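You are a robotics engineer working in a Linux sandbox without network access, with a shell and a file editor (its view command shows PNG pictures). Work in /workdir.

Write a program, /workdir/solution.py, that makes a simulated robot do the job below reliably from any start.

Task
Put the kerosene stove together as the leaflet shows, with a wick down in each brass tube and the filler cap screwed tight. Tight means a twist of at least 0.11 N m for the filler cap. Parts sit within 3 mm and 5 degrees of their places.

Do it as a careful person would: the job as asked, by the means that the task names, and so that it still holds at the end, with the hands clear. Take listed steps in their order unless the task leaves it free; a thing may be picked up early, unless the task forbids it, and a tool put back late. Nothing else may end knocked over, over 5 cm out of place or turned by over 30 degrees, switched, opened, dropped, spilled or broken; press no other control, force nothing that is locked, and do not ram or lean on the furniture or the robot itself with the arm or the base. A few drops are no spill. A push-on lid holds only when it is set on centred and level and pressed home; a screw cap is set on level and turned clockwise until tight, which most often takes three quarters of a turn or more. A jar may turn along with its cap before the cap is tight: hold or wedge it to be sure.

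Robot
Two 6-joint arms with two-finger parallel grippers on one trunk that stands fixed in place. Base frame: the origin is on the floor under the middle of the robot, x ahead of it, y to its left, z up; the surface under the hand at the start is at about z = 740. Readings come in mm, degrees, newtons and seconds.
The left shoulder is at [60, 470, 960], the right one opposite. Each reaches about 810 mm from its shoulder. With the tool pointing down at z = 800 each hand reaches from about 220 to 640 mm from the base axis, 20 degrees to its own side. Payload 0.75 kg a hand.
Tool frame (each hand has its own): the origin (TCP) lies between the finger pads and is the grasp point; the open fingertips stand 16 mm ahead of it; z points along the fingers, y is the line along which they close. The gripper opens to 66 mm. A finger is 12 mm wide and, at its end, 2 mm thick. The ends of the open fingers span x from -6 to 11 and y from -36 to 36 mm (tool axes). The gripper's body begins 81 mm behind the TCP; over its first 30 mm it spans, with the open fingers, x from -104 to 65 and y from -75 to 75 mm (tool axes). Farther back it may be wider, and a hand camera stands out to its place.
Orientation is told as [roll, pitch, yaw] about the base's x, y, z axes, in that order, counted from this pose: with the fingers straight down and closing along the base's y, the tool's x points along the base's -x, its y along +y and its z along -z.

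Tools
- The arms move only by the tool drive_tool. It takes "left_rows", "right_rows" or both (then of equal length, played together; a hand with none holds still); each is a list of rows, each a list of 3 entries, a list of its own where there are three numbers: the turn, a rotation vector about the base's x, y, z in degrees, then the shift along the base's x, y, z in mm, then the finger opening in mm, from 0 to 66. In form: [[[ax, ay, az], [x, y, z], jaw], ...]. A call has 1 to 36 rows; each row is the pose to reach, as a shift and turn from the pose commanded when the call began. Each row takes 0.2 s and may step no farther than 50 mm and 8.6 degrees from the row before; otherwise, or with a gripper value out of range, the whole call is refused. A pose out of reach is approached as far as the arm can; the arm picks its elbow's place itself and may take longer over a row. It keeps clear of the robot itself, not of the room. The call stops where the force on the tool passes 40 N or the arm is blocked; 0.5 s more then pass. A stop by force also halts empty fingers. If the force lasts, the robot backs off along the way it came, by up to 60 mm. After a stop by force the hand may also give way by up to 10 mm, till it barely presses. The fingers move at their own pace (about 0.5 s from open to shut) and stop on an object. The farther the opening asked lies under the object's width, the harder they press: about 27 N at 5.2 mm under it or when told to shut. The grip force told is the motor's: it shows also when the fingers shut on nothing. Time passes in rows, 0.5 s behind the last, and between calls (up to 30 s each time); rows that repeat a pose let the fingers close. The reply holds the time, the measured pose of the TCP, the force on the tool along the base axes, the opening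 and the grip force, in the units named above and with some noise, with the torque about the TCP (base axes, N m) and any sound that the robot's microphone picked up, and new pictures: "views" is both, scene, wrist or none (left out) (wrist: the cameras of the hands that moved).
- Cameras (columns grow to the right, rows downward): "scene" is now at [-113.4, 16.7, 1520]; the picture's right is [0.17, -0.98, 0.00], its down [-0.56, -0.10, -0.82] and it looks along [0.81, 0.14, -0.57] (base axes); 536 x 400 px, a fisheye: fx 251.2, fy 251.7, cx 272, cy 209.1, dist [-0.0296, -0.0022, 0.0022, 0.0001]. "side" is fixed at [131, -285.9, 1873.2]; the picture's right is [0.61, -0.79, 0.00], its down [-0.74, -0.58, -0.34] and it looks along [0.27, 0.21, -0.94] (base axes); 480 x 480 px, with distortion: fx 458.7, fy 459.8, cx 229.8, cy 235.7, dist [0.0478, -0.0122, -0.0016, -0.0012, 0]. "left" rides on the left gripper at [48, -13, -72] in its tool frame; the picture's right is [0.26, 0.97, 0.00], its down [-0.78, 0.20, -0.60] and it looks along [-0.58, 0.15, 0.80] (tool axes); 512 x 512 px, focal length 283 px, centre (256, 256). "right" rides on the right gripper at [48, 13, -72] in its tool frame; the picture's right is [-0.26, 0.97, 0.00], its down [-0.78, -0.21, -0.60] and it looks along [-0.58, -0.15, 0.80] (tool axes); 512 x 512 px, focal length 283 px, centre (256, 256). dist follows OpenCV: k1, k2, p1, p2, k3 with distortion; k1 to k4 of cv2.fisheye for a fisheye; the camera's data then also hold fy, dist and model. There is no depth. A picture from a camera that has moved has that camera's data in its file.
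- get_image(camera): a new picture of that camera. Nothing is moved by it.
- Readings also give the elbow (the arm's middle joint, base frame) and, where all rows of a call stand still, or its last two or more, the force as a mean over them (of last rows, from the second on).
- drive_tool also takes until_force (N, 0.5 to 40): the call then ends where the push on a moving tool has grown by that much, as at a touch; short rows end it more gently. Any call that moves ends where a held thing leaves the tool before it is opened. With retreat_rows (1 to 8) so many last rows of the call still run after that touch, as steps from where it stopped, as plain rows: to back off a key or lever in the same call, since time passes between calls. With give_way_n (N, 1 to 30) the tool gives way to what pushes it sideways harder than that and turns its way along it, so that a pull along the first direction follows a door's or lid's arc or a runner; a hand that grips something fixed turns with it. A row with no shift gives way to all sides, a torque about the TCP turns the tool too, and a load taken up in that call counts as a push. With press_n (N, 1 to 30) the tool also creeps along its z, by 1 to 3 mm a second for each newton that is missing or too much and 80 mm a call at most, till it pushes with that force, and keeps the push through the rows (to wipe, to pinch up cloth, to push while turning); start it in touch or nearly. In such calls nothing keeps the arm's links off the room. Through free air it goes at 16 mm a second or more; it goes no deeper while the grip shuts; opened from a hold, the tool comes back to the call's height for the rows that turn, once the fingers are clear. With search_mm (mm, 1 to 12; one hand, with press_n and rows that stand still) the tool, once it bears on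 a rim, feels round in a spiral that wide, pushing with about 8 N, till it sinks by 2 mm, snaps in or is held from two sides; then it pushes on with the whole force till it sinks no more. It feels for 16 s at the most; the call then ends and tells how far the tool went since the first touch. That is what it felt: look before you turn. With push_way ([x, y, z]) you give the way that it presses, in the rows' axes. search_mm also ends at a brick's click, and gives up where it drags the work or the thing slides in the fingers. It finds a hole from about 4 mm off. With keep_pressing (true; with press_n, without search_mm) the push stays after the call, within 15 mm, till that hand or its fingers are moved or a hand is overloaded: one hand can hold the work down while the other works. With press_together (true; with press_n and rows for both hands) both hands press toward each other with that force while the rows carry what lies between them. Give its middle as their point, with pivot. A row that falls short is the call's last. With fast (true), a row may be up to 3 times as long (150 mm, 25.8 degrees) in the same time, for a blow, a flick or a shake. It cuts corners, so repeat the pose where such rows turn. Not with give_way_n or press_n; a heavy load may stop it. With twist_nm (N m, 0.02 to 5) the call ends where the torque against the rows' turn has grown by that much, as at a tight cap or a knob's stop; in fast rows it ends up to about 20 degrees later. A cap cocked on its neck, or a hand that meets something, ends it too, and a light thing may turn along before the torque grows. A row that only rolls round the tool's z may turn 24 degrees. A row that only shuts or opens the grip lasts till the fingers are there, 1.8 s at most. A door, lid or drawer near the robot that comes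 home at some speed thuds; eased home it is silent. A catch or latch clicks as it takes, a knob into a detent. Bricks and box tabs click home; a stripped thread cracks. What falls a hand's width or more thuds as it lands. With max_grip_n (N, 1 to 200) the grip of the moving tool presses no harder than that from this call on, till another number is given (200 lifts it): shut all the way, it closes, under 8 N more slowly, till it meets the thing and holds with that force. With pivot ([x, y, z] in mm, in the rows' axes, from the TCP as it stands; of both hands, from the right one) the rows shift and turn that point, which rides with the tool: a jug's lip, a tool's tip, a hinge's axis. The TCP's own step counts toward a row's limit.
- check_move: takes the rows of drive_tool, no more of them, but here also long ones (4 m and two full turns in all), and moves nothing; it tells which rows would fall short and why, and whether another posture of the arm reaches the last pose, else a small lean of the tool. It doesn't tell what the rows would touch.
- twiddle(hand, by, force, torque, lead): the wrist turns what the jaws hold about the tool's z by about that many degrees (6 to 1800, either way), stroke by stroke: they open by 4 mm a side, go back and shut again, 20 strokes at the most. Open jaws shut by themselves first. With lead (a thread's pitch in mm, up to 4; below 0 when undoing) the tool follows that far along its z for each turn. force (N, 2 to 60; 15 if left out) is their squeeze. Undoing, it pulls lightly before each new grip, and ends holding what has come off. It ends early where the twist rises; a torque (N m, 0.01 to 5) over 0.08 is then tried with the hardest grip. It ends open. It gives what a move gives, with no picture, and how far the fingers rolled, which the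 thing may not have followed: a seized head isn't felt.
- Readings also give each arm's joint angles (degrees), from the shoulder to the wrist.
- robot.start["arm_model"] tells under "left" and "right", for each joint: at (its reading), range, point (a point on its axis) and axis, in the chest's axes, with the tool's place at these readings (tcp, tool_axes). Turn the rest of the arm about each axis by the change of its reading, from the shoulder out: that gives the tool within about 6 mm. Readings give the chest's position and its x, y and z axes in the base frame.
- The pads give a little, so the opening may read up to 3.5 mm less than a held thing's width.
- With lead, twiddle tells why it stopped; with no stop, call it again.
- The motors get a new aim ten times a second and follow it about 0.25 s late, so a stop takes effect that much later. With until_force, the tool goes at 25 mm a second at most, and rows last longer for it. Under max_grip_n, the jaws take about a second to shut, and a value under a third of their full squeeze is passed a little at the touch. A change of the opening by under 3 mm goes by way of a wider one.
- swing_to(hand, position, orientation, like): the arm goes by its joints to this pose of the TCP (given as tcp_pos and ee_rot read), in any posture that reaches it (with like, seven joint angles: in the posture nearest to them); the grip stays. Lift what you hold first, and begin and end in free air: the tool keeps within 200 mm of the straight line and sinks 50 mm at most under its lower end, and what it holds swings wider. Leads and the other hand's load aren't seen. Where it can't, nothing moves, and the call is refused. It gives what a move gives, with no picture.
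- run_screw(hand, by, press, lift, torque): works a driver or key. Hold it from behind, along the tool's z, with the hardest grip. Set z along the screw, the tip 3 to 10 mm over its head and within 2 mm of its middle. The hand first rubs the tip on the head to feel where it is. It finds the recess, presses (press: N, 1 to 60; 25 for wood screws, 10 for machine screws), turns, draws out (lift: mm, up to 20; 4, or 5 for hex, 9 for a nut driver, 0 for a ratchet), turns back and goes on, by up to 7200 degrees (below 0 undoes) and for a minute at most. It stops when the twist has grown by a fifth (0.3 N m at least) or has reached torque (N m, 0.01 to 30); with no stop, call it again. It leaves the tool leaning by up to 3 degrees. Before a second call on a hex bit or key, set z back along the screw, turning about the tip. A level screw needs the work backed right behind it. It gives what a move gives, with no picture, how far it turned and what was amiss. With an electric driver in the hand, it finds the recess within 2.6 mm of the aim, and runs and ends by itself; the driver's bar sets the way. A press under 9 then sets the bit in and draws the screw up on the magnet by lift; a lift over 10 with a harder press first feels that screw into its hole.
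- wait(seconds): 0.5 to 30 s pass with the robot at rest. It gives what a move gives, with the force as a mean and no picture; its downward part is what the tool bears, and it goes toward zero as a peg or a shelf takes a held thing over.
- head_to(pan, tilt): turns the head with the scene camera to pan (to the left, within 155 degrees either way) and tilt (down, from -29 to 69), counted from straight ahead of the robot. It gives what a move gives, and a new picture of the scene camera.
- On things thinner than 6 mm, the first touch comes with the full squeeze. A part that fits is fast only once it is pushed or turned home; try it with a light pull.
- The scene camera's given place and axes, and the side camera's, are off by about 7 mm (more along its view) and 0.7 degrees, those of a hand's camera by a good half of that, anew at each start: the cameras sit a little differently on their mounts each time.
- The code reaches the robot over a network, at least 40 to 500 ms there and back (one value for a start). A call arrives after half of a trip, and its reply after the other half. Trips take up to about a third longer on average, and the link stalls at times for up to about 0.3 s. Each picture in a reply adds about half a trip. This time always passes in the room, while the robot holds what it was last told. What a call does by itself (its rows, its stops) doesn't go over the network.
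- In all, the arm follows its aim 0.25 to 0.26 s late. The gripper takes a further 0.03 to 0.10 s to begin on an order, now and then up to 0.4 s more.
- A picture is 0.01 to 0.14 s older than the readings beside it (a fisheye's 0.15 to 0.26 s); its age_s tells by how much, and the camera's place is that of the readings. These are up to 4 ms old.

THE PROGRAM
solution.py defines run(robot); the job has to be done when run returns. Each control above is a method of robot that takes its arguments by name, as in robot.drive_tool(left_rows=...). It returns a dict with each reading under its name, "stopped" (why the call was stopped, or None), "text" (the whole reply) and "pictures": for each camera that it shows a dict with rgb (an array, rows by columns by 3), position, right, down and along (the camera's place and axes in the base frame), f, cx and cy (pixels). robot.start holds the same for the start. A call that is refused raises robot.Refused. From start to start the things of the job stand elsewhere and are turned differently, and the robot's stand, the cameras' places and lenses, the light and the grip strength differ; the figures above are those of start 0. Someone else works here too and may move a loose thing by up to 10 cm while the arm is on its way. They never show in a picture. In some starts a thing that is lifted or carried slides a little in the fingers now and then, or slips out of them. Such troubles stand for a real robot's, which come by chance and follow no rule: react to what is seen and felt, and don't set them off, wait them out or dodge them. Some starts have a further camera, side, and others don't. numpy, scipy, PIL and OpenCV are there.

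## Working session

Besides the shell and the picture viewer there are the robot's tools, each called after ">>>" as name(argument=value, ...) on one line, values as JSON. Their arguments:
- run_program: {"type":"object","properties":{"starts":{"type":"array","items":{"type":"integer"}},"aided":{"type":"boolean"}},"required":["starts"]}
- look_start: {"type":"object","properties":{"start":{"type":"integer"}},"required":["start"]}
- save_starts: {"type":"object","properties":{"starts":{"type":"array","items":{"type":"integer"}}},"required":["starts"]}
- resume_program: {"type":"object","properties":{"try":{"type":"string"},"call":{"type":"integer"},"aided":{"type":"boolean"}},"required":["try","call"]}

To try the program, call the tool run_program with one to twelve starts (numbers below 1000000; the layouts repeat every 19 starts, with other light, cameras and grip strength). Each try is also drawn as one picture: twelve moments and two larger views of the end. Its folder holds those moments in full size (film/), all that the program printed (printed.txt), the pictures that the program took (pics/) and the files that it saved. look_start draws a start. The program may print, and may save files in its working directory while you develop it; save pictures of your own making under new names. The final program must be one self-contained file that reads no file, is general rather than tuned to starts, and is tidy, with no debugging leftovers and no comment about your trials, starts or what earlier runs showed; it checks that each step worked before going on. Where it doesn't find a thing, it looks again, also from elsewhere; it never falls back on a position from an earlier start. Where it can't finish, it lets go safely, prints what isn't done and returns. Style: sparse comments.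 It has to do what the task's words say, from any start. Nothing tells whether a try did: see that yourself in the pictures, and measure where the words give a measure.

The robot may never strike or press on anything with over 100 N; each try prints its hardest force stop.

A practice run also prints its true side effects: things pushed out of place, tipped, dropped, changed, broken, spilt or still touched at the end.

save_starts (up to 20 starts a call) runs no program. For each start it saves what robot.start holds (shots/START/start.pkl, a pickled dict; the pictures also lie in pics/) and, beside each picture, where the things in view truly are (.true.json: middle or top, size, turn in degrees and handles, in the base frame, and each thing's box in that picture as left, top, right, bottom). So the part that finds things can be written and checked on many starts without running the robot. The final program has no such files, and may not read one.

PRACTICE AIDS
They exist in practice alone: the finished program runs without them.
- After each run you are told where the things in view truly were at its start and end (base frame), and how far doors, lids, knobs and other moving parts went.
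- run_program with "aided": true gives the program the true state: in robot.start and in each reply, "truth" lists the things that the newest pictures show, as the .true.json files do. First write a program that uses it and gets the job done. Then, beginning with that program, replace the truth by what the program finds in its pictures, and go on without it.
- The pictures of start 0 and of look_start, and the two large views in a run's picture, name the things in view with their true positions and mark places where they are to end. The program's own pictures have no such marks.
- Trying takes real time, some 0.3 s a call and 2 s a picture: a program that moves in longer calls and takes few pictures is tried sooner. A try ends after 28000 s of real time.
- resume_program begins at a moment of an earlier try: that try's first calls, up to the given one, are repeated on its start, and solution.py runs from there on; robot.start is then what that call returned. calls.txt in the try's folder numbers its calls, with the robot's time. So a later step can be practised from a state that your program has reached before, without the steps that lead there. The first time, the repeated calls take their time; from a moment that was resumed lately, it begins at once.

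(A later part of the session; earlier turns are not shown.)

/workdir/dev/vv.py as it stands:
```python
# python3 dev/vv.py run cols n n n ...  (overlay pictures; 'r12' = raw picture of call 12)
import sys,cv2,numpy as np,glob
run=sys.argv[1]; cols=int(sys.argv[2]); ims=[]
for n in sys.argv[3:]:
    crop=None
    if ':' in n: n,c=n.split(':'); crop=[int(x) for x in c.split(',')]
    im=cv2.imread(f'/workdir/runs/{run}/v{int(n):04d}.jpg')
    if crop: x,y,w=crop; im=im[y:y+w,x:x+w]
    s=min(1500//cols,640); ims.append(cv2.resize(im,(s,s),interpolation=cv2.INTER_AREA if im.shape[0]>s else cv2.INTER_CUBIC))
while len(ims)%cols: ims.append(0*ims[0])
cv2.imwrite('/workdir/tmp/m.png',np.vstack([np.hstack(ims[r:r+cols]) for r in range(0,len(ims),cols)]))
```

>>> run_program(starts=[8,14,0,17], aided=true)

```text
start 8: the program ran to its end; ended at 1577 s after 619 calls; force stops 0; side effects: stove support is still touched; picture: runs/018_start8/film.png
truly, at the start (base frame, mm): stove tank middle [481.0, -24.0, 841.0], turned -89.0 degrees; stove wick middle [322.0, 229.0, 774.0], turned -97.0 degrees; stove wick middle [317.0, 194.0, 774.0], turned -97.0 degrees; stove wick middle [313.0, 158.0, 774.0], turned -97.0 degrees; stove wick middle [361.0, 225.0, 774.0], turned -97.0 degrees; stove wick middle [357.0, 189.0, 774.0], turned -97.0 degrees; stove wick middle [353.0, 153.0, 774.0], turned -97.0 degrees; narrow pierced sleeve middle [286.0, -147.0, 776.0], turned 13.0 degrees; wide pierced sleeve middle [532.0, 337.0, 778.0], turned 98.0 degrees; heat shield middle [560.0, 175.0, 786.0], turned -90.0 degrees; pan support middle [485.0, -292.0, 751.0], turned 173.0 degrees; filler cap middle [272.0, -48.0, 748.0], turned 25.0 degrees;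 wick block middle [337.0, 191.0, 753.0], turned -97.0 degrees; tube cap middle [344.0, 536.0, 755.0], turned -90.0 degrees; steaming tube middle [455.0, 610.0, 802.0], turned -90.0 degrees
truly, at the end (base frame, mm): stove tank middle [477.0, -26.0, 841.0], turned -88.0 degrees; stove wick middle [418.0, -93.0, 800.0], turned -99.0 degrees; stove wick middle [507.0, -42.0, 840.0], turned -40.0 degrees; stove wick middle [505.0, -8.0, 840.0], turned -34.0 degrees; stove wick middle [448.0, -45.0, 840.0], turned -30.0 degrees; stove wick middle [447.0, -11.0, 840.0], turned -120.0 degrees; stove wick middle [475.0, 8.0, 840.0], turned -50.0 degrees; narrow pierced sleeve middle [476.0, -26.0, 868.0], turned -35.0 degrees; wide pierced sleeve middle [476.0, -26.0, 870.0], turned 27.0 degrees; heat shield middle [477.0, -27.0, 878.0], turned -149.0 degrees; pan support middle [324.0, -585.0, 1084.0], turned 94.0 degrees; filler cap middle [385.0, -30.0, 807.0], turned -33.0 degrees; steaming tube middle [455.0, 610.0, 802.0], turned -90.0 degrees; tube cap middle [344.0, 536.0, 755.0], turned -90.0 degrees; tube cap middle [332.0, 628.0, 755.0], turned -90.0 degrees; steaming tube middle [560.0, 580.0, 802.0], turned -90.0 degrees
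Trouble: the wick does not go down into its place
Trouble: the wick does not go down into its place
Trouble: the wick does not go down into its place
Trouble: the wick does not go down into its place
Trouble: the wick does not go down into its place
Trouble: the wide sleeve does not go down into its place
Trouble: the wide sleeve does not go down into its place
Trouble: the tank is not where it was
Trouble: the tank is not where it was
Trouble: the tank is not where it was
Trouble: the tank is not where it was
Trouble: the tank is not where it was
Trouble: the tank is not where it was
Trouble: the tank is not where it was
Trouble: the tank is not where it was
Not done: put in the pan support

start 14: the program ran to its end; ended at 1719 s after 584 calls; force stops 0; side effects: stove support is still touched; picture: runs/018_start14/film.png
truly, at the start (base frame, mm): stove tank middle [451.0, -37.0, 841.0], turned -88.0 degrees; stove wick middle [303.0, 197.0, 774.0], turned -63.0 degrees; stove wick middle [320.0, 164.0, 774.0], turned -63.0 degrees; stove wick middle [336.0, 132.0, 774.0], turned -63.0 degrees; stove wick middle [339.0, 215.0, 774.0], turned -63.0 degrees; stove wick middle [355.0, 183.0, 774.0], turned -63.0 degrees; stove wick middle [372.0, 151.0, 774.0], turned -63.0 degrees; narrow pierced sleeve middle [283.0, -12.0, 776.0], turned 17.0 degrees; wide pierced sleeve middle [518.0, 328.0, 778.0], turned -12.0 degrees; heat shield middle [499.0, 187.0, 786.0], turned -88.0 degrees; pan support middle [479.0, -300.0, 751.0], turned 55.0 degrees; filler cap middle [284.0, 67.0, 748.0], turned 110.0 degrees; wick block middle [337.0, 174.0, 753.0], turned -63.0 degrees; tube cap middle [344.0, 536.0, 755.0], turned -90.0 degrees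; leaflet middle [739.0, -30.0, 873.0], turned -90.0 degrees
truly, at the end (base frame, mm): stove tank middle [447.0, -39.0, 841.0], turned -87.0 degrees; stove wick middle [476.0, -21.0, 840.0], turned -117.0 degrees; stove wick middle [418.0, -57.0, 840.0], turned -105.0 degrees; stove wick middle [478.0, -55.0, 840.0], turned -108.0 degrees; stove wick middle [449.0, -74.0, 840.0], turned -28.0 degrees; stove wick middle [417.0, -24.0, 840.0], turned -117.0 degrees; stove wick middle [446.0, -5.0, 840.0], turned -4.0 degrees; narrow pierced sleeve middle [447.0, -40.0, 868.0], turned 8.0 degrees; wide pierced sleeve middle [447.0, -39.0, 870.0], turned -61.0 degrees; heat shield middle [448.0, -39.0, 878.0], turned -65.0 degrees; pan support middle [329.0, -572.0, 1080.0], turned 31.0 degrees; filler cap middle [355.0, -44.0, 807.0], turned 47.0 degrees; steaming tube middle [455.0, 610.0, 802.0], turned -90.0 degrees; tube cap middle [344.0, 536.0, 755.0], turned -90.0 degrees; tube cap middle [332.0, 628.0, 755.0], turned -90.0 degrees; steaming tube middle [560.0, 580.0, 802.0], turned -90.0 degrees
Trouble: the wick block has been moved
Trouble: the narrow sleeve is not where it was
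Trouble: the heat shield is not where it was
Trouble: the tank is not where it was
Trouble: the tank is not where it was
Trouble: the tank is not where it was
Trouble: the tank is not where it was
Trouble: the tank is not where it was
Trouble: the tank is not where it was
Trouble: the tank is not where it was
Trouble: the tank is not where it was
Not done: put in the pan support

start 0: the program ran to its end; ended at 1374 s after 586 calls; force stops 0; side effects: none; picture: runs/018_start0/film.png
truly, at the start (base frame, mm): stove tank middle [490.0, -139.0, 841.0], turned -84.0 degrees; stove wick middle [290.0, 169.0, 774.0], turned -100.0 degrees; stove wick middle [283.0, 134.0, 774.0], turned -100.0 degrees; stove wick middle [277.0, 98.0, 774.0], turned -100.0 degrees; stove wick middle [329.0, 162.0, 774.0], turned -100.0 degrees; stove wick middle [322.0, 127.0, 774.0], turned -100.0 degrees; stove wick middle [316.0, 91.0, 774.0], turned -100.0 degrees; narrow pierced sleeve middle [306.0, -282.0, 776.0], turned 105.0 degrees; wide pierced sleeve middle [571.0, 276.0, 778.0], turned 58.0 degrees; heat shield middle [520.0, 105.0, 786.0], turned -96.0 degrees; pan support middle [483.0, -401.0, 751.0], turned 66.0 degrees; filler cap middle [338.0, 27.0, 748.0], turned 170.0 degrees; wick block middle [303.0, 130.0, 753.0], turned -100.0 degrees; tube cap middle [344.0, 436.0, 755.0], turned -90.0 degrees; steaming tube middle [455.0, 510.0, 802.0], turned -90.0 degrees; steaming tube middle [560.0, 480.0, 802.0], turned -90.0 degrees
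truly, at the end (base frame, mm): stove tank middle [490.0, -139.0, 841.0], turned -84.0 degrees; stove wick middle [463.0, -158.0, 840.0], turned -164.0 degrees; stove wick middle [487.0, -106.0, 840.0], turned -146.0 degrees; stove wick middle [495.0, -172.0, 840.0], turned -133.0 degrees; stove wick middle [518.0, -119.0, 840.0], turned -154.0 degrees; stove wick middle [522.0, -152.0, 840.0], turned -137.0 degrees; stove wick middle [460.0, -125.0, 840.0], turned -123.0 degrees; narrow pierced sleeve middle [490.0, -139.0, 868.0], turned -139.0 degrees; wide pierced sleeve middle [490.0, -139.0, 870.0], turned 3.0 degrees; heat shield middle [491.0, -138.0, 878.0], turned -87.0 degrees; pan support middle [483.0, -129.0, 941.0], turned 37.0 degrees; filler cap middle [399.0, -149.0, 807.0], turned 118.0 degrees; steaming tube middle [455.0, 510.0, 802.0], turned -90.0 degrees; tube cap middle [332.0, 528.0, 755.0], turned -90.0 degrees; tube cap middle [344.0, 436.0, 755.0], turned -90.0 degrees; tube cap middle [320.0, 620.0, 755.0], turned -90.0 degrees
Trouble: the heat shield does not go down into its place
Trouble: the heat shield does not go down into its place
The stove is put together.

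start 17: the program ran to its end; ended at 2755 s after 827 calls; force stops 0; side effects: none; picture: runs/018_start17/film.png
truly, at the start (base frame, mm): stove tank middle [497.0, -62.0, 841.0], turned 91.0 degrees; stove wick middle [317.0, 201.0, 774.0], turned -101.0 degrees; stove wick middle [311.0, 165.0, 774.0], turned -101.0 degrees; stove wick middle [304.0, 130.0, 774.0], turned -101.0 degrees; stove wick middle [357.0, 193.0, 774.0], turned -101.0 degrees; stove wick middle [350.0, 158.0, 774.0], turned -101.0 degrees; stove wick middle [343.0, 122.0, 774.0], turned -101.0 degrees; narrow pierced sleeve middle [303.0, -228.0, 776.0], turned 120.0 degrees; wide pierced sleeve middle [545.0, 384.0, 778.0], turned -84.0 degrees; heat shield middle [529.0, 165.0, 786.0], turned 112.0 degrees; pan support middle [479.0, -331.0, 751.0], turned -65.0 degrees; filler cap middle [298.0, -41.0, 748.0], turned -85.0 degrees; wick block middle [330.0, 162.0, 753.0], turned -101.0 degrees; leaflet middle [737.0, -30.0, 873.0], turned -90.0 degrees
truly, at the end (base frame, mm): stove tank middle [436.0, -123.0, 841.0], turned 53.0 degrees; stove wick middle [423.0, -92.0, 840.0], turned -97.0 degrees; stove wick middle [450.0, -154.0, 840.0], turned -168.0 degrees; stove wick middle [403.0, -119.0, 840.0], turned -123.0 degrees; stove wick middle [457.0, -96.0, 840.0], turned -88.0 degrees; stove wick middle [416.0, -151.0, 840.0], turned -151.0 degrees; stove wick middle [470.0, -126.0, 840.0], turned -165.0 degrees; narrow pierced sleeve middle [436.0, -122.0, 868.0], turned 124.0 degrees; wide pierced sleeve middle [436.0, -123.0, 870.0], turned -150.0 degrees; heat shield middle [436.0, -123.0, 878.0], turned 137.0 degrees; pan support middle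 [479.0, -331.0, 751.0], turned -65.0 degrees; filler cap middle [510.0, -178.0, 807.0], turned 174.0 degrees; steaming tube middle [455.0, 610.0, 802.0], turned -90.0 degrees; tube cap middle [344.0, 536.0, 755.0], turned -90.0 degrees; tube cap middle [332.0, 628.0, 755.0], turned -90.0 degrees; steaming tube middle [560.0, 580.0, 802.0], turned -90.0 degrees
Trouble: the heat shield does not sit right
Trouble: the tank is not where it was
Trouble: the tank is nowhere to be seen
Trouble: the tank is nowhere to be seen
Trouble: the tank is nowhere to be seen
Trouble: the tank is nowhere to be seen
Trouble: the tank is nowhere to be seen
Trouble: the tank is nowhere to be seen
Not done: put in the heat shield; put in the pan support
```

```bash
cd /workdir; cat > dev/lg.sh <<'E'
#!/bin/bash
# dev/lg.sh run from to
awk -v a=$2 -v b=$3 '{n=substr($1,2)+0; if(n>=a&&n<=b)print}' /workdir/runs/$1/log.txt | sed 's/  */ /g; s/\[ /[/g; s/-0\. /0 /g; s/ 0\. / 0 /g; s/-0\.\]/0]/g'
E
chmod +x dev/lg.sh; for r in 8 14 0 17; do tail -1 runs/018_start$r/log.txt; done; dev/lg.sh 018_start8 0 60 | cut -c1-150
```

```text
[619] END cpu 295 turned 1088 1576.8
[584] END cpu 303 turned 1112 1718.5
[586] END cpu 215 turned 1091 1374.4
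[827] END cpu 1164 turned 1127 2755.1
[0] SURVEY
[5] FIND tank .
[7] see tank ok 0.65/7 n547 [-0.8 0.2 20.4 -11.1 -3.9 6.4]
[7] = recognize True [474.4 -24.6 740. ] y-179 true [481.0, -24.0, 841.0] y-89.0 t0 z[740.0, 942.0]
[7] FIND heat shield .
[10] see heat shield ok 0.75/1 n193 [0.8 0.3 0.5 12.1 6.2 0 ]
[10] = recognize True [556.6 168.1 740. ] y0 true [560.0, 175.0, 786.0] y-90.0 t0 z[740.0, 832.0]
[10] FIND wick block .
[12] see wick block ok 0.78/6 n220 [0 0.1 -19.2 -1.7 -6.4 0.8]
[12] = recognize True [333.1 188.8 740. ] y85 true [337.0, 191.0, 753.0] y-97.0 t0 z[740.0, 766.0]
[12] FIND pan support .
[15] see pan support ok 0.54/0 n228 [0 -0.1 -0.7 8.2 -0.2 0.2]
[15] = recognize True [479.6 -276.5 740. ] y-37 true [485.0, -292.0, 751.0] y173.0 t0 z[740.0, 762.0]
[15] FIND wide sleeve .
[18] see wide sleeve ok 0.69/2 n156 [0 0.2 0 13. 0.2 -1.3]
[18] = recognize True [529. 330.9 740. ] y0 true [532.0, 337.0, 778.0] y98.0 t0 z[740.0, 816.0]
[18] FIND narrow sleeve .
[21] see narrow sleeve ok 0.73/0 n78 [-0.2 -0.1 -0.3 1.8 -2.7 -0.9]
[21] = recognize True [278.8 -145.6 740. ] y-0 true [286.0, -147.0, 776.0] y13.0 t0 z[740.0, 813.0]
[21] FIND filler cap .
[23] see filler cap ok 0.47/0 n54 [0 0 0 -1.4 -2.1 0 ]
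[23] = recognize True [263.9 -45. 740. ] y-0 true [272.0, -48.0, 748.0] y25.0 t0 z[740.0, 756.0]
[23] CALIBRATE right
[25] see heat shield ok 0.64/1 n146 [-0.2 0.1 0.8 -2.9 10.1 -1.2]
[25] see wick block ok 0.72/3 n193 [0 0 -3. 0.5 -1. -0.7]
[25] see pan support ok 0.59/1 n90 [0. 0.1 0 -1.4 0.8 -0.7]
[25] see tank ok 0.66/1 n529 [0 -0.1 0 -0.1 -0.7 0.6]
[27] see heat shield ok 0.64/1 n181 [-0.1 -0.2 -0.2 3. -0.6 -0.6]
[27] see wide sleeve ok 0.60/1 n111 [0. 0 0.2 -0.9 1.6 0.2]
[27] see filler cap ok 0.51/0 n54 [0. 0 0 0.4 0.4 -0.2]
[27] see tank ok 0.67/3 n498 [-0.1 -0.2 0.1 0 0.7 -0.1]
[29] = calibrate_mount True [0 -0.1 0.2 -0.4 -0.9 0.7]
[29] see pan support ok 0.65/1 n147 [0.1 0 0 -0.6 0.7 0.2]
[29] see tank ok 0.69/4 n498 [0.1 -0.1 0.1 1. -0.9 0.1]
[31] see heat shield ok 0.69/0 n96 [-0.1 0.1 0 -0.8 0 -0.9]
[31] see wick block ok 0.68/0 n103 [0. 0 -0.1 0.2 -0.1 0 ]
[31] see tank ok 0.66/8 n438 [-0.2 0 0 0.5 0.9 -0.6]
[31] CALIBRATE left
[34] see heat shield ok 0.77/0 n142 [0 -0.1 0 0.7 0 0.4]
[34] see pan support ok 0.61/2 n76 [0.1 0 0.3 1.9 1.5 -1. ]
[34] see narrow sleeve ok 0.55/1 n85 [0. -0.1 0 0.4 1. -0.6]
[34] see tank ok 0.66/12 n542 [0.2 -0.1 -0.1 0 -1.3 0.4]
[36] see heat shield ok 0.77/1 n119 [-0.2 0.2 -0.1 -0.1 -1.5 -1.5]
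[36] see pan support ok 0.63/1 n136 [-0.1 -0.1 0.1 0.1 -0.3 1.4]
[36] see tank ok 0.66/5 n466 [0.1 0 -0.1 0.4 -0.6 0 ]
[38] = calibrate_mount True [-0.3 -0.2 0.3 2.1 -0.4 -1.8]
[38] see heat shield ok 0.62/1 n55 [0. -0.3 0 1.8 0.9 0.7]
[38] see pan support ok 0.56/1 n193 [-0.1 -0.1 0.2 1.7 0.7 1. ]
[38] see filler cap ok 0.56/3 n54 [0. 0.1 0.1 0.2 -1. 0.6]
[38] see tank ok 0.63/18 n506 [0.2 0 0 -0.5 -0.9 -0.1]
[40] see heat shield ok 0.69/1 n73 [0.2 0.1 0.1 -0.8 1.8 -0.9]
[40] see pan support ok 0.54/0 n127 [-0.1 0 0.1 0.5 0.1 0.8]
[40] see tank ok 0.64/13 n432 [0.1 0.2 -0.1 0.2 -0.8 -0.2]
[40] TAKE filler cap <0.21 right t0 a60>
[43] see wick block ok 0.67/1 n93 [0.1 0.2 0 -0.9 0.6 -1.2]
[43] see filler cap ok 0.51/6 n54 [-0.1 -0.3 0.3 1.8 -1.4 0.5]
[45] see wick block ok 0.61/1 n53 [0.1 0.1 0 -0.2 0.2 -1.2]
[45] see filler cap ok 0.44/0 n53 [0. 0 -0.1 -0.4 0.2 0 ]
[48] see filler cap ok 0.36/1 n54 [0. 0 0 -0.1 -0.2 -0.4]
[50] jaw 0 op 28.8 grip 33 F[0.9 -0.3 5.1] T[-7. 10. 4.]
[52] see filler cap ok 0.56/0 n32 [0.3 0.2 0 0.6 0 -0.6]
[52] = check_hold op 28.8 grip 33 F[0.9 1.7 -2. ] T[-5. 5. -1.] pad [-0.5 -0.7 12.1] tilt 0.4 [269.2 -49.3 781.7] true [272.0, -49.0, 790.0] y25.0 t1 
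[52] SET_IN right [91.2 0 65. ] 120
[54] see tank ok 0.62/1 n262 [0 -0.1 0.1 0.6 -1. 0.4]
[54] see filler cap ok 0.73/1 n33 [0.2 0.3 0 0.2 0 -0.2]
[54] = check_hold op 28.8 grip 32 F[-2.2 -3.1 -1.7] T[3. -2. 5.] pad [-0.7 -0.6 12.3] tilt 0.7 [385. -28.6 960.3] true [387.0, -28.0, 970.0] y-34.0 t0
[57] see tank ok 0.67/5 n219 [0. -0.2 0.1 0.6 -0.4 -1.6]
[57] see filler cap ok 0.70/0 n33 [-0.1 -0.2 0 0 0 0.1]
[57] = check_hold op 28.8 grip 33 F[3.4 4.9 -1.4] T[-2. 1. 5.] pad [-0.7 -0.7 12.3] tilt 0.6 [387.2 -27. 851.9] true [390.0, -26.0, 861.0] y-34.0 t0 z
[59] see tank ok 0.69/2 n187 [0. 0 0 0.2 -0.2 -0.5]
[59] see filler cap ok 0.77/0 n32 [0. -0.1 0 -0.1 0 0.3]
[59] = check_hold op 28.8 grip 33 F[0.6 1.5 -0.3] T[-6. 0 -7.] pad [-0.5 -0.6 12. ] tilt 0.5 [386.5 -26.3 821.4] true [389.0, -25.0, 830.0] y-34.0 t0 
```

```bash
cd /workdir; dev/lg.sh 018_start8 60 700 | grep -v " see \|jaw 40\|check_hold\|jaw 0 op 2" | cut -c1-170 | head -90
```

```text
[67] = check_seat [0.1 0 0. -0.3 -0.2 0.3] true [389.0, -27.0, 813.0] y-35.0 t0 z[805.0, 821.0]
[67] SCREW <1.58 right t30 a210> 60
[161] stopped: stopped in row 10 (right hand): the torque grew by the amount asked; the commanded pose is now the measured one
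[167] stopped: stopped in row 6 (right hand): the torque grew by the amount asked; the commanded pose is now the measured one
[173] stopped: stopped in row 3 (right hand): the torque grew by the amount asked; the commanded pose is now the measured one
[177] = check_seat [0. 0.1 0 -0.3 0.2 0.5] true [385.0, -30.0, 807.0] y-33.0 t0 z[799.0, 815.0]
[177] TAKE wick <0.71 left t35 a190>
[187] jaw 0 op 8.3 grip 34 F[0.9 0.6 3.6] T[1. -2. -4.]
[189] SET_IN left [-29.2 -16.9 92. ] 280
[203] TROUBLE in set_in the wick does not go down into its place
[203] RECOVER
[204] SET_IN left [0. 33.7 92. ] 300
[219] TROUBLE in set_in the wick does not go down into its place
[219] RECOVER
[220] SET_IN left [0. 33.7 92. ] 300
[230] jaw 20 op 20.2 grip 0 F[-0.2 1.1 0.1] T[-2. -4. 0.]
[233] TRUTH wick [439.0, -61.0, 842.0] 79.0 78
[233] = check_seat [-0.1 0.3 0 0.3 0.1 -0.3] true [439.0, -61.0, 842.0] y79.0 t78 z[830.0, 855.0]
[233] TAKE wick <0.68 left t35 a190>
[235] TRUTH wick [439.0, -61.0, 842.0] 79.0 78
[237] TRUTH wick [439.0, -61.0, 842.0] 79.0 78
[243] TRUTH wick [439.0, -61.0, 842.0] 79.0 78
[247] jaw 0 op 8.3 grip 33 F[1.1 -0.4 1.4] T[-2. 7. -2.]
[249] TRUTH wick [439.0, -61.0, 842.0] 79.0 78
[249] SET_IN left [-29.2 -16.9 92. ] 280
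[251] TRUTH wick [439.0, -61.0, 842.0] 79.0 78
[254] TRUTH wick [439.0, -61.0, 842.0] 79.0 78
[258] TRUTH wick [439.0, -61.0, 842.0] 79.0 78
[266] TRUTH wick [439.0, -61.0, 842.0] 79.0 78
[266] TROUBLE in set_in the wick does not go down into its place
[266] RECOVER
[267] SET_IN left [-29.2 16.8 92. ] 310
[269] TRUTH wick [439.0, -61.0, 842.0] 80.0 78
[274] TRUTH wick [439.0, -61.0, 842.0] 80.0 78
[276] TRUTH wick [439.0, -61.0, 842.0] 80.0 78
[282] TRUTH wick [439.0, -61.0, 842.0] 80.0 78
[283] jaw 20 op 20.2 grip 0 F[-1.1 2.2 0.7] T[-5. -5. -3.]
[286] TRUTH wick [439.0, -61.0, 842.0] 80.0 78
[286] = check_seat [-0.2 -0.1 0 0 0.2 0.5] true [507.0, -42.0, 840.0] y-40.0 t0 z[812.0, 868.0]
[286] TAKE wick <0.67 left t35 a200>
[288] TRUTH wick [439.0, -61.0, 842.0] 80.0 78
[290] TRUTH wick [439.0, -61.0, 842.0] 80.0 78
[293] TRUTH wick [439.0, -61.0, 842.0] 80.0 78
[294] jaw 0 op 8.1 grip 34 F[0.4 -0.9 1.1] T[3. -1. 4.]
[296] TRUTH wick [439.0, -61.0, 842.0] 80.0 78
[296] SET_IN left [-29.2 -16.9 92. ] 270
[298] TRUTH wick [439.0, -61.0, 842.0] 80.0 78
[301] TRUTH wick [439.0, -61.0, 842.0] 80.0 78
[303] TRUTH wick [439.0, -61.0, 842.0] 80.0 78
[310] TRUTH wick [439.0, -61.0, 842.0] 80.0 78
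[310] TROUBLE in set_in the wick does not go down into its place
[310] RECOVER
[311] SET_IN left [29.2 16.8 92. ] 320
[313] TRUTH wick [439.0, -61.0, 842.0] 80.0 78
[315] TRUTH wick [439.0, -61.0, 842.0] 80.0 78
[317] TRUTH wick [439.0, -61.0, 842.0] 80.0 78
[321] TRUTH wick [439.0, -61.0, 842.0] 80.0 78
[322] jaw 20 op 20.0 grip 0 F[-1.1 2.3 1. ] T[-3. -3. -1.]
[325] TRUTH wick [439.0, -61.0, 842.0] 80.0 78
[325] = check_seat [-0.6 0.1 0 0.1 0.4 0.1] true [448.0, -45.0, 840.0] y-30.0 t0 z[812.0, 868.0]
[325] TAKE wick <0.67 left t35 a190>
[327] TRUTH wick [439.0, -61.0, 842.0] 80.0 78
[329] TRUTH wick [439.0, -61.0, 842.0] 80.0 78
[332] TRUTH wick [439.0, -61.0, 842.0] 80.0 78
[334] jaw 0 op 8.3 grip 33 F[0. 0.6 0.7] T[0. 4. -7.]
[336] TRUTH wick [439.0, -61.0, 842.0] 80.0 78
[336] SET_IN left [-29.2 -16.9 92. ] 280
[338] TRUTH wick [439.0, -61.0, 842.0] 80.0 78
[340] TRUTH wick [439.0, -61.0, 842.0] 80.0 78
[342] TRUTH wick [439.0, -61.0, 842.0] 80.0 78
[346] TRUTH wick [439.0, -61.0, 842.0] 80.0 78
[346] TROUBLE in set_in the wick does not go down into its place
[346] RECOVER
[347] SET_IN left [-29.2 -16.9 92. ] 330
[349] TRUTH wick [439.0, -61.0, 842.0] 80.0 78
[352] TRUTH wick [439.0, -61.0, 842.0] 80.0 78
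[356] TRUTH wick [439.0, -61.0, 842.0] 80.0 78
[361] TRUTH wick [439.0, -61.0, 842.0] 80.0 78
[362] jaw 20 op 20.4 grip 0 F[-1.6 1.9 0.6] T[-3. -1. -1.]
[365] TRUTH wick [439.0, -61.0, 842.0] 80.0 78
[365] = check_seat [-0.3 0.1 0 0.1 0.2 0.1] true [505.0, -8.0, 840.0] y-34.0 t0 z[812.0, 868.0]
[365] TAKE wick <0.58 left t25 a190>
[367] TRUTH wick [439.0, -61.0, 842.0] 80.0 78
[369] TRUTH wick [439.0, -61.0, 842.0] 80.0 78
[372] TRUTH wick [439.0, -61.0, 842.0] 80.0 78
[373] jaw 0 op 7.8 grip 33 F[0.7 0.8 1. ] T[-1. -3. -6.]
[375] TRUTH wick [439.0, -61.0, 842.0] 80.0 78
[375] SET_IN left [0 -33.7 92. ] 310
[377] TRUTH wick [439.0, -61.0, 842.0] 80.0 78
[380] TRUTH wick [439.0, -61.0, 842.0] 80.0 78
```

```bash
cd /workdir; ls -l --time-style=full-iso runs/018_start8/solution.py runs/018_start*/log.txt solution.py | awk '{print $7,$9}'; dev/lg.sh 018_start8 177 233 | cut -c1-190; python3 dev/vv.py 018_start8 4 196 203 219 233
```

```text
18:43:44.123648426 runs/018_start0/log.txt
18:49:42.307660771 runs/018_start14/log.txt
19:15:38.367714399 runs/018_start17/log.txt
18:49:17.727659924 runs/018_start8/log.txt
18:14:27.737724501 runs/018_start8/solution.py
18:13:38.215349983 solution.py
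[177] see tank ok 0.65/10 n261 [0.1 0.1 0.3 1.1 0.6 0 ]
[177] see filler cap ok 0.82/2 n53 [-0.1 0.1 0 -0.1 0.5 0.2]
[177] = check_seat [0. 0.1 0 -0.3 0.2 0.5] true [385.0, -30.0, 807.0] y-33.0 t0 z[799.0, 815.0]
[177] TAKE wick <0.71 left t35 a190>
[180] see wick block ok 0.71/1 n108 [-0.2 0.1 0.1 -0.5 -1. 0.5]
[182] see wick block ok 0.60/1 n164 [0.1 0.1 0.1 0.7 -0.7 -0.4]
[186] see wick block ok 0.52/1 n110 [0. 0.1 0 -0.3 -0.2 0.3]
[187] jaw 0 op 8.3 grip 34 F[0.9 0.6 3.6] T[1. -2. -4.]
[189] see wick ok 0.49/0 n23 [0.5 -0.1 0 0.1 0 -0.4]
[189] = check_hold op 8.3 grip 33 F[0.3 -0.3 -0.4] T[2. 8. -3.] pad [-0.4 -0.1 48.6] tilt 35.1 [320.8 226.8 793.9] true [322.0, 228.0, 822.0] y-97.0 t1 z[794.0, 850.0]
[189] SET_IN left [-29.2 -16.9 92. ] 280
[191] see tank ok 0.71/4 n133 [0.2 -0.3 0.1 2.7 1.4 0 ]
[191] see wick ok 0.68/1 n24 [1. -3.5 0 -2.7 -1.3 -4. ]
[191] = check_hold op 8.3 grip 33 F[-5.6 4.3 -2.5] T[-3. -3. -4.] pad [5.4 2.1 52.3] tilt 38.7 [506.2 -12.1 958. ] true [506.0, -8.0, 990.0] y-79.0 t0 z[962.0, 1018.0]
[195] see tank ok 0.79/10 n211 [-0.1 0.1 0.7 1. 0.1 -0.3]
[195] see wick ok 0.70/0 n23 [0.3 -1.1 0 0. 0 0.1]
[195] = check_hold op 8.3 grip 33 F[-0.9 1.4 -2.2] T[-7. -4. 3.] pad [6.3 2.4 52.2] tilt 39.7 [506.3 -9.7 872.9] true [504.0, -4.0, 904.0] y-79.0 t4 z[876.0, 933.0]
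[199] see tank ok 0.78/5 n219 [-0.1 0.1 0.3 0 -0.2 -0.6]
[199] see wick ok 0.59/0 n23 [0. -0.3 0 0.3 0.1 0.3]
[199] = check_hold op 8.3 grip 33 F[1.2 -0.9 0.5] T[2. -2. -3.] pad [6.3 2.4 51.9] tilt 40.0 [506.3 -7.9 852.6] true [504.0, -2.0, 884.0] y-78.0 t5 z[855.0, 912.0]
[203] see tank ok 0.78/2 n226 [-0.1 0 0.1 0.1 -0.2 -0.2]
[203] see wick ok 0.67/0 n23 [0 0.4 0 0.1 0.1 0.1]
[203] = check_hold op 8.3 grip 33 F[0.3 2.7 5.4] T[12. 9. -1.] pad [5.8 2.3 51.8] tilt 39.7 [508.4 -8.9 840.3] true [505.0, -3.0, 871.0] y-78.0 t5 z[843.0, 900.0]
[203] TROUBLE in set_in the wick does not go down into its place
[203] RECOVER
[204] SET_IN left [0. 33.7 92. ] 300
[206] see tank ok 0.80/7 n78 [0.2 0 0.1 1.7 1.4 1.1]
[206] see wick ok 0.66/0 n23 [-0.1 0.2 0 0 0.1 0 ]
[206] = check_hold op 8.3 grip 33 F[5.9 -6.6 0.6] T[3. 2. -3.] pad [5.7 2.2 51.8] tilt 39.5 [476.8 -60.2 954.8] true [474.0, -56.0, 987.0] y-59.0 t4 z[959.0, 1015.0]
[210] see tank ok 0.80/7 n195 [-0.1 0.1 0.4 0.8 0.4 -1.1]
[210] see wick ok 0.69/1 n24 [-0.5 -1. 0 -0.7 -0.8 -1.3]
[210] = check_hold op 8.3 grip 33 F[-2.9 3.1 -1. ] T[-8. -1. -1.] pad [7.3 2.6 53. ] tilt 40.3 [479.1 -59.5 870.3] true [474.0, -56.0, 903.0] y-59.0 t4 z[874.0, 931.0]
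[214] see tank ok 0.81/2 n174 [0 0.1 0.1 0.2 0.2 -0.4]
[214] see wick ok 0.68/0 n25 [0.1 -0.1 0 -0.8 -0.3 -0.7]
[214] = check_hold op 8.3 grip 33 F[1.8 -2.7 -1. ] T[-1. -8. -1.] pad [8.1 2.9 53.7] tilt 40.4 [478.3 -60.6 850.4] true [473.0, -56.0, 883.0] y-59.0 t5 z[855.0, 912.0]
[219] see tank ok 0.79/2 n184 [0 0 0.1 -0.1 0.1 -0.3]
[219] see wick ok 0.71/0 n24 [0.1 -0.1 0 -0.4 -0.1 -0.5]
[219] = check_hold op 8.3 grip 33 F[-2.7 3.5 5.3] T[7. 5. -2.] pad [8.5 3. 54.1] tilt 40.5 [479.1 -61.5 838. ] true [473.0, -56.0, 871.0] y-59.0 t6 z[843.0, 900.0]
[219] TROUBLE in set_in the wick does not go down into its place
[219] RECOVER
[220] SET_IN left [0. 33.7 92. ] 300
[222] see tank ok 0.80/3 n69 [0. 0.1 0.1 0.7 0.3 0.7]
[222] see wick ok 0.75/0 n25 [0.1 0.1 0 -0.5 -0.1 -0.5]
[222] = check_hold op 8.3 grip 33 F[4.1 -5.9 1.6] T[5. 1. 0.] pad [8.9 3.2 54.6] tilt 40.4 [478.7 -59.6 956.7] true [473.0, -54.0, 991.0] y-59.0 t5 z[963.0, 1020.0]
[224] see tank ok 0.81/5 n195 [-0.1 0 0.3 0.8 0.4 -0.8]
[224] see wick ok 0.74/0 n25 [-0.1 0.4 0 -0.5 -0.1 -0.4]
[224] = check_hold op 8.3 grip 32 F[1.1 -0.8 1.6] T[8. 1. -1.] pad [9. 3.3 55. ] tilt 40.0 [479. -60.5 872.1] true [472.0, -55.0, 906.0] y-59.0 t5 z[878.0, 935.0]
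[226] see tank ok 0.83/1 n182 [0 0 0.1 0 0.2 0 ]
[226] see wick ok 0.72/0 n25 [-0.1 0.3 0 -0.3 -0.1 -0.3]
[226] = check_hold op 8.3 grip 33 F[-0.6 2.8 1. ] T[-2. -3. 2.] pad [9. 3.3 55.3] tilt 39.7 [477.3 -59.9 851.9] true [471.0, -55.0, 886.0] y-59.0 t4 z[858.0, 915.0]
[229] see tank ok 0.79/2 n189 [0 0 0.1 0.1 0.1 -0.4]
[229] see wick ok 0.75/0 n21 [-0.2 0.7 0 -0.4 -0.2 -0.4]
[229] = check_hold op 8.3 grip 33 F[-2.3 1. 6.7] T[13. 15. 0.] pad [8.8 3.3 55.9] tilt 39.0 [477.7 -61.8 836.2] true [471.0, -56.0, 871.0] y-59.0 t5 z[843.0, 899.0]
[230] jaw 20 op 20.2 grip 0 F[-0.2 1.1 0.1] T[-2. -4. 0.]
[233] TRUTH wick [439.0, -61.0, 842.0] 79.0 78
[233] see tank ok 0.75/4 n237 [0 0 0. 0.9 0.4 0.4]
[233] see wick ok 0.46/1 n21 [-0.1 0.3 0 0.3 0.2 -0.3]
[233] = check_seat [-0.1 0.3 0 0.3 0.1 -0.3] true [439.0, -61.0, 842.0] y79.0 t78 z[830.0, 855.0]
[233] TAKE wick <0.68 left t35 a190>[ WARN:0@0.025] global loadsave.cpp:275 findDecoder imread_('/workdir/runs/018_start8/v0196.jpg'): can't open/read file: check file path/integrity
Traceback (most recent call last):
  File "/workdir/dev/vv.py", line 9, in <module>
    s=min(1500//cols,640); ims.append(cv2.resize(im,(s,s),interpolation=cv2.INTER_AREA if im.shape[0]>s else cv2.INTER_CUBIC))
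                                                                                          ^^^^^^^^
AttributeError: 'NoneType' object has no attribute 'shape'
```

```bash
cd /workdir; python3 dev/vv.py 018_start8 3 189:230,250,330 191:230,250,330 199:230,250,330 203:230,250,330 229:230,250,330 233:200,150,400
```

```text
(no output)
```

View /workdir/tmp/m.png

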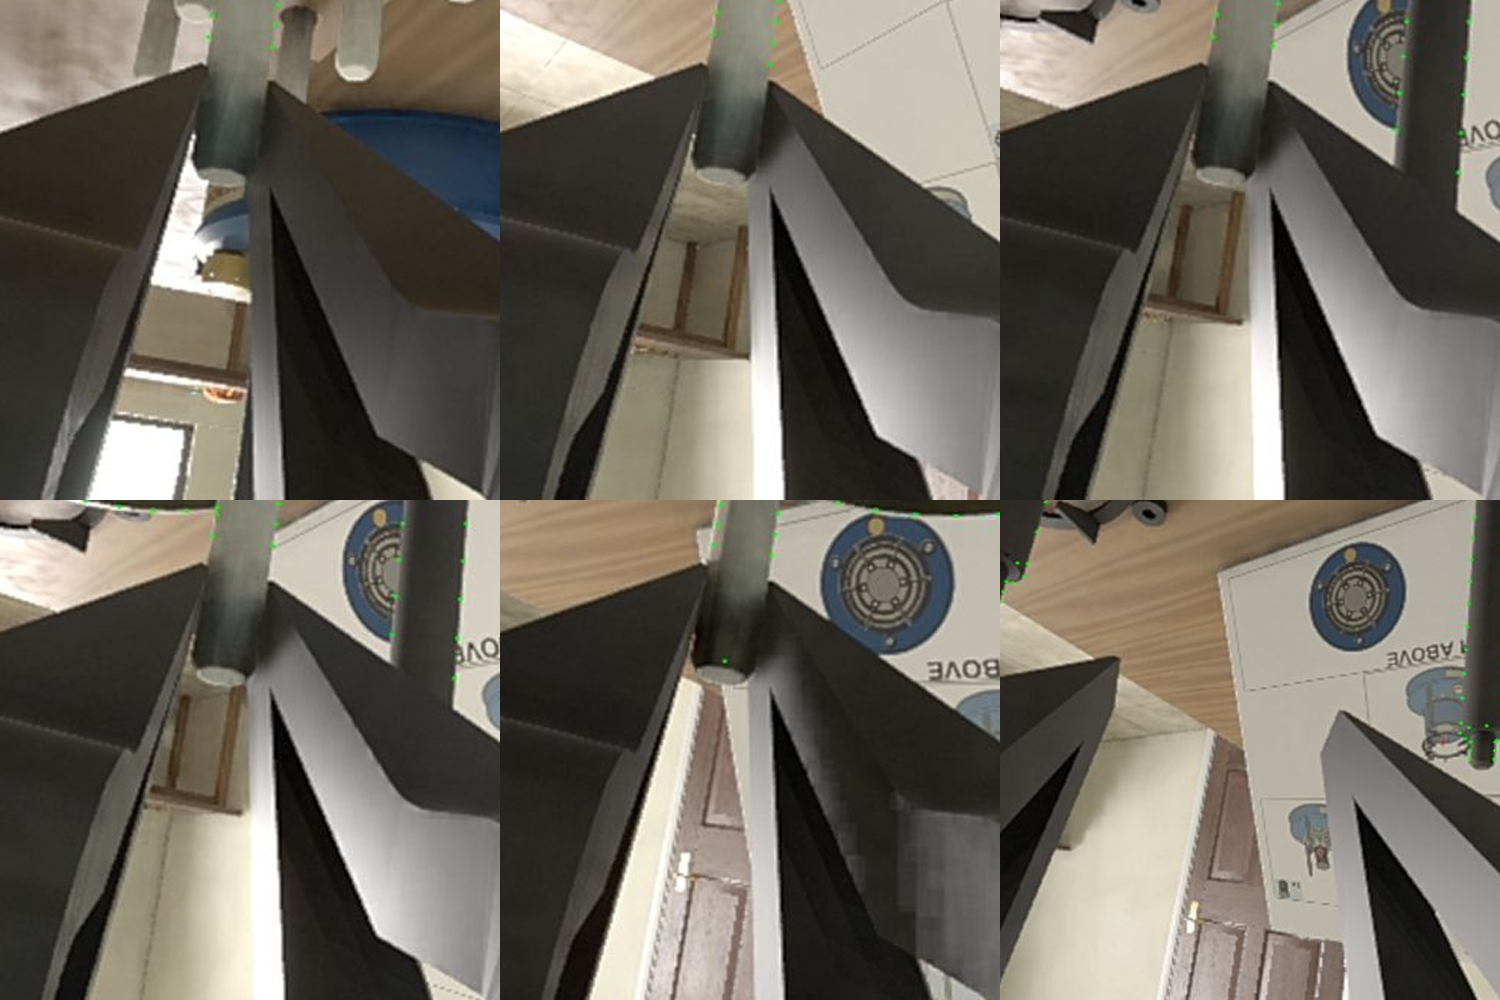

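```bash
cd /workdir; python3 dev/vv.py 018_start8 3 189:200,50,330 191:200,50,330 199:200,50,330 203:200,50,330 229:200,50,330 233:200,0,400
```

```text
(no output)
```

View /workdir/tmp/m.png

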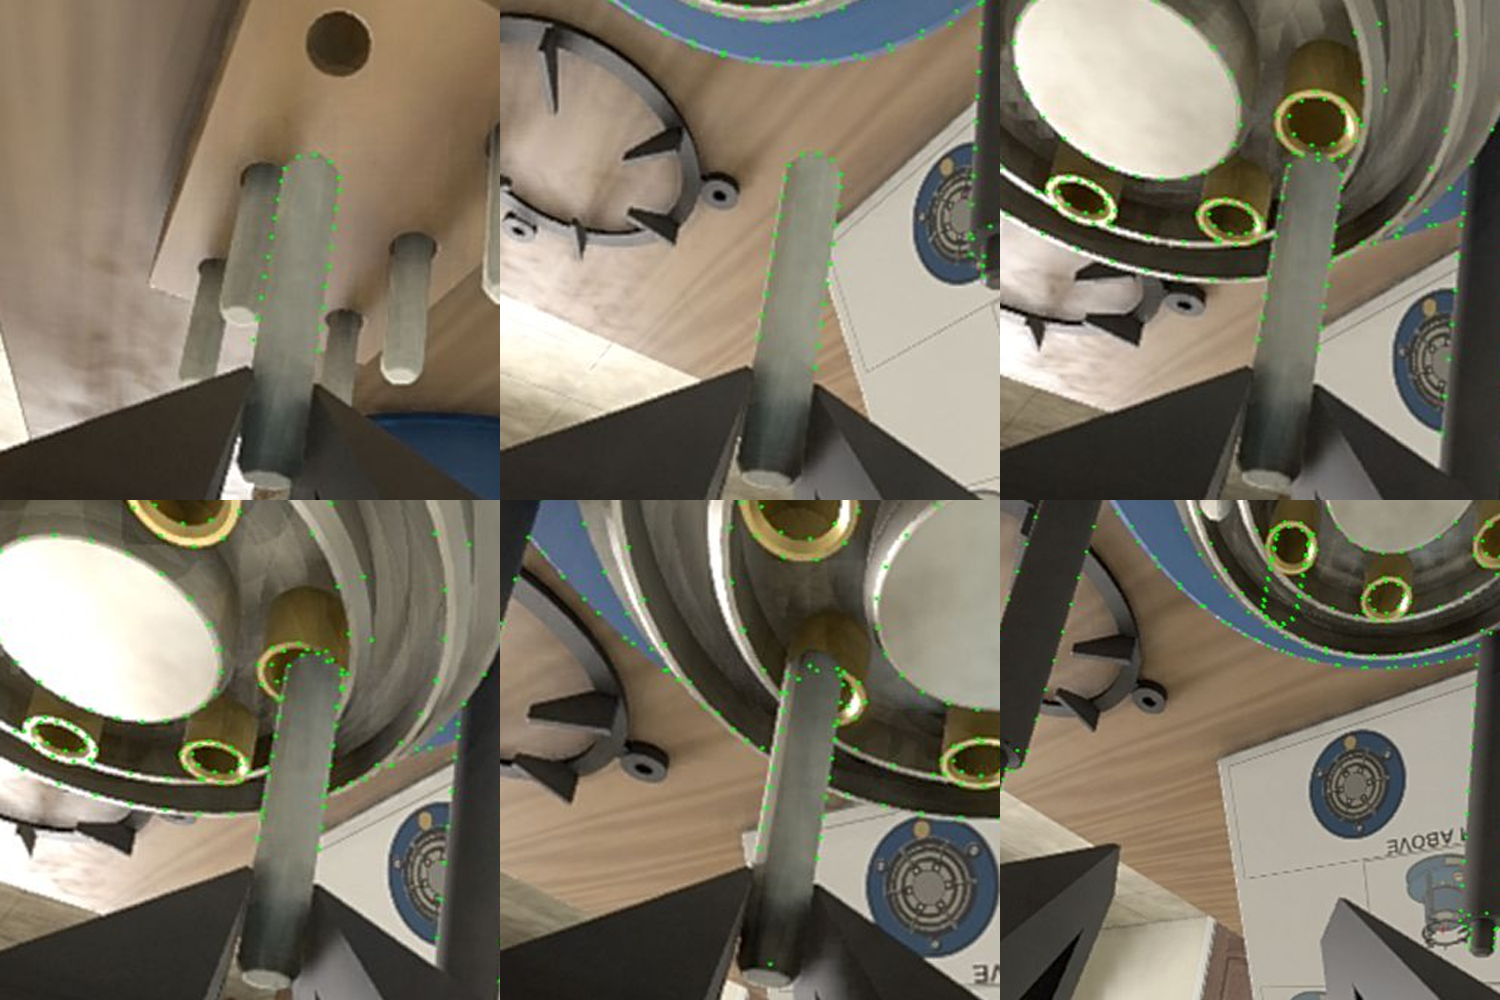

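```bash
cd /workdir; for r in 14 0 17; do echo == $r; grep "TROUBLE\|TRUTH moved\| NO \|text:" runs/018_start$r/log.txt | sed 's/  */ /g' | cut -c1-130 | awk '!s[$2 $3 $4 $5]++ || /moved/' | head -24; done; echo; grep "TRUTH moved" runs/018_start8/log.txt | head
```

```text
== 14
[27] see wick block NO 0.50/1 n113 [ 0. -0. 1.5 0.5 -0.1 0.1]
[27] see filler cap NO 0.50/0 n52 [ 0. -0. 0.1 -0.6 -1.6 0. ]
[29] see narrow sleeve NO 0.49/0 n72 [ 0. 0.1 -0. -0.5 0. 0.2]
[40] see pan support NO 0.46/1 n215 [-0.2 0.1 0.2 -0.4 -2.4 1.5]
[372] TROUBLE in take the wick block has been moved
[450] TRUTH moved heat shield [499. 187. 786.] [570. 246. 786.] -88.0 -88.0 0
[450] see heat shield NO 0.02/0 n83 [ 0. 0. -0. 0.2 0. 0.2]
[501] see tank NO 0.29/2 n493 [ 0. -0. 0.2 0.2 0.4 0.2]
[501] TROUBLE in set_in the tank is not where it was
[515] see tank NO 0.29/0 n456 [ 0. -0. 0. -0.1 0.2 -0. ]
[530] see tank NO 0.29/1 n461 [-0. -0. 0. 0.1 0.2 -0. ]
[555] see tank NO 0.27/2 n488 [-0.1 0. 0.2 0.3 -0.6 0.2]
[564] see tank NO 0.30/2 n514 [ 0.1 -0. 0.4 -0.6 0.2 0.8]
[573] see tank NO 0.27/3 n513 [ 0.1 0.2 0.3 -0.4 -0.5 1.2]
== 0
[36] see narrow sleeve NO 0.39/1 n87 [-0. -0.1 -0.1 1.1 1.2 -0.7]
[40] see pan support NO 0.42/1 n112 [-0.1 0.1 0.2 -2. 0.4 -1.5]
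[522] TROUBLE in set_in the heat shield does not go down into its place
== 17
[27] see filler cap NO 0.49/0 n54 [ 0. -0. -0. 0.5 0.9 -0.1]
[34] see pan support NO 0.49/0 n71 [ 0. 0. 0.2 -1.4 0.9 0.2]
[34] see narrow sleeve NO 0.40/0 n67 [ 0. -0. 0. 0.6 0.2 -0.8]
[59] TRUTH moved stove tank [497. -62. 841.] [465. -91. 841.] 91.0 71.0 0
[108] TRUTH moved stove tank [465. -91. 841.] [ 437. -122. 841.] 71.0 54.0 0
[108] TRUTH moved filler cap [ 552. -120. 813.] [ 511. -176. 813.] -143.0 -160.0 0
[589] TROUBLE in check_seat the heat shield does not sit right
[595] see tank NO 0.29/3 n207 [-0. -0.1 -0.1 0.6 -0.7 0.2]
[595] TROUBLE in take the tank is not where it was
[600] see tank NO 0.39/11 n673 [ 0.5 0.5 -15.8 -2.2 8.2 -0.7]
[602] see tank NO 0.16/18 n596 [ 0.1 0.1 5.5 -59. -3.9 -0.1]
[606] see tank NO 0.39/13 n665 [ 0.6 0.4 -18.5 -1.9 0.2 -1. ]
[612] see tank NO 0.38/12 n663 [ 0.6 0.4 -16.7 0.7 0. -0.9]
[616] see tank NO 0.38/8 n679 [ 0.6 0.4 2.8 -1.2 2.6 -0.8]
[619] see tank NO 0.09/10 n576 [ 0.1 0. 5.9 -25.6 34.2 0.3]
[633] TROUBLE in find the tank is nowhere to be seen
[639] see tank NO 0.20/23 n612 [ 0.1 0. -13.6 -26.2 -56.3 -0.3]
[649] see tank NO 0.39/12 n665 [ 0.6 0.4 -16.8 1.2 -0.1 -0.9]
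[653] see tank NO 0.38/7 n668 [ 0.5 0.4 4.8 -0.1 2.3 -0.8]
[656] see tank NO 0.08/11 n572 [ 0. -0. 10.7 -22.6 37.3 -0.4]
[676] see tank NO 0.10/1 n690 [-0.1 0. -5. 2.9 -9.7 -0.2]
[693] see tank NO 0.10/19 n530 [ -0.1 -0. 17.6 0.9 -52.4 0.4]
[711] see tank NO 0.38/11 n673 [ 0.5 0.4 -15.9 -2.4 8.4 -0.9]
[713] see tank NO 0.20/22 n612 [ 0.1 0.1 -12.8 -26.2 -56.4 -0.1]
```

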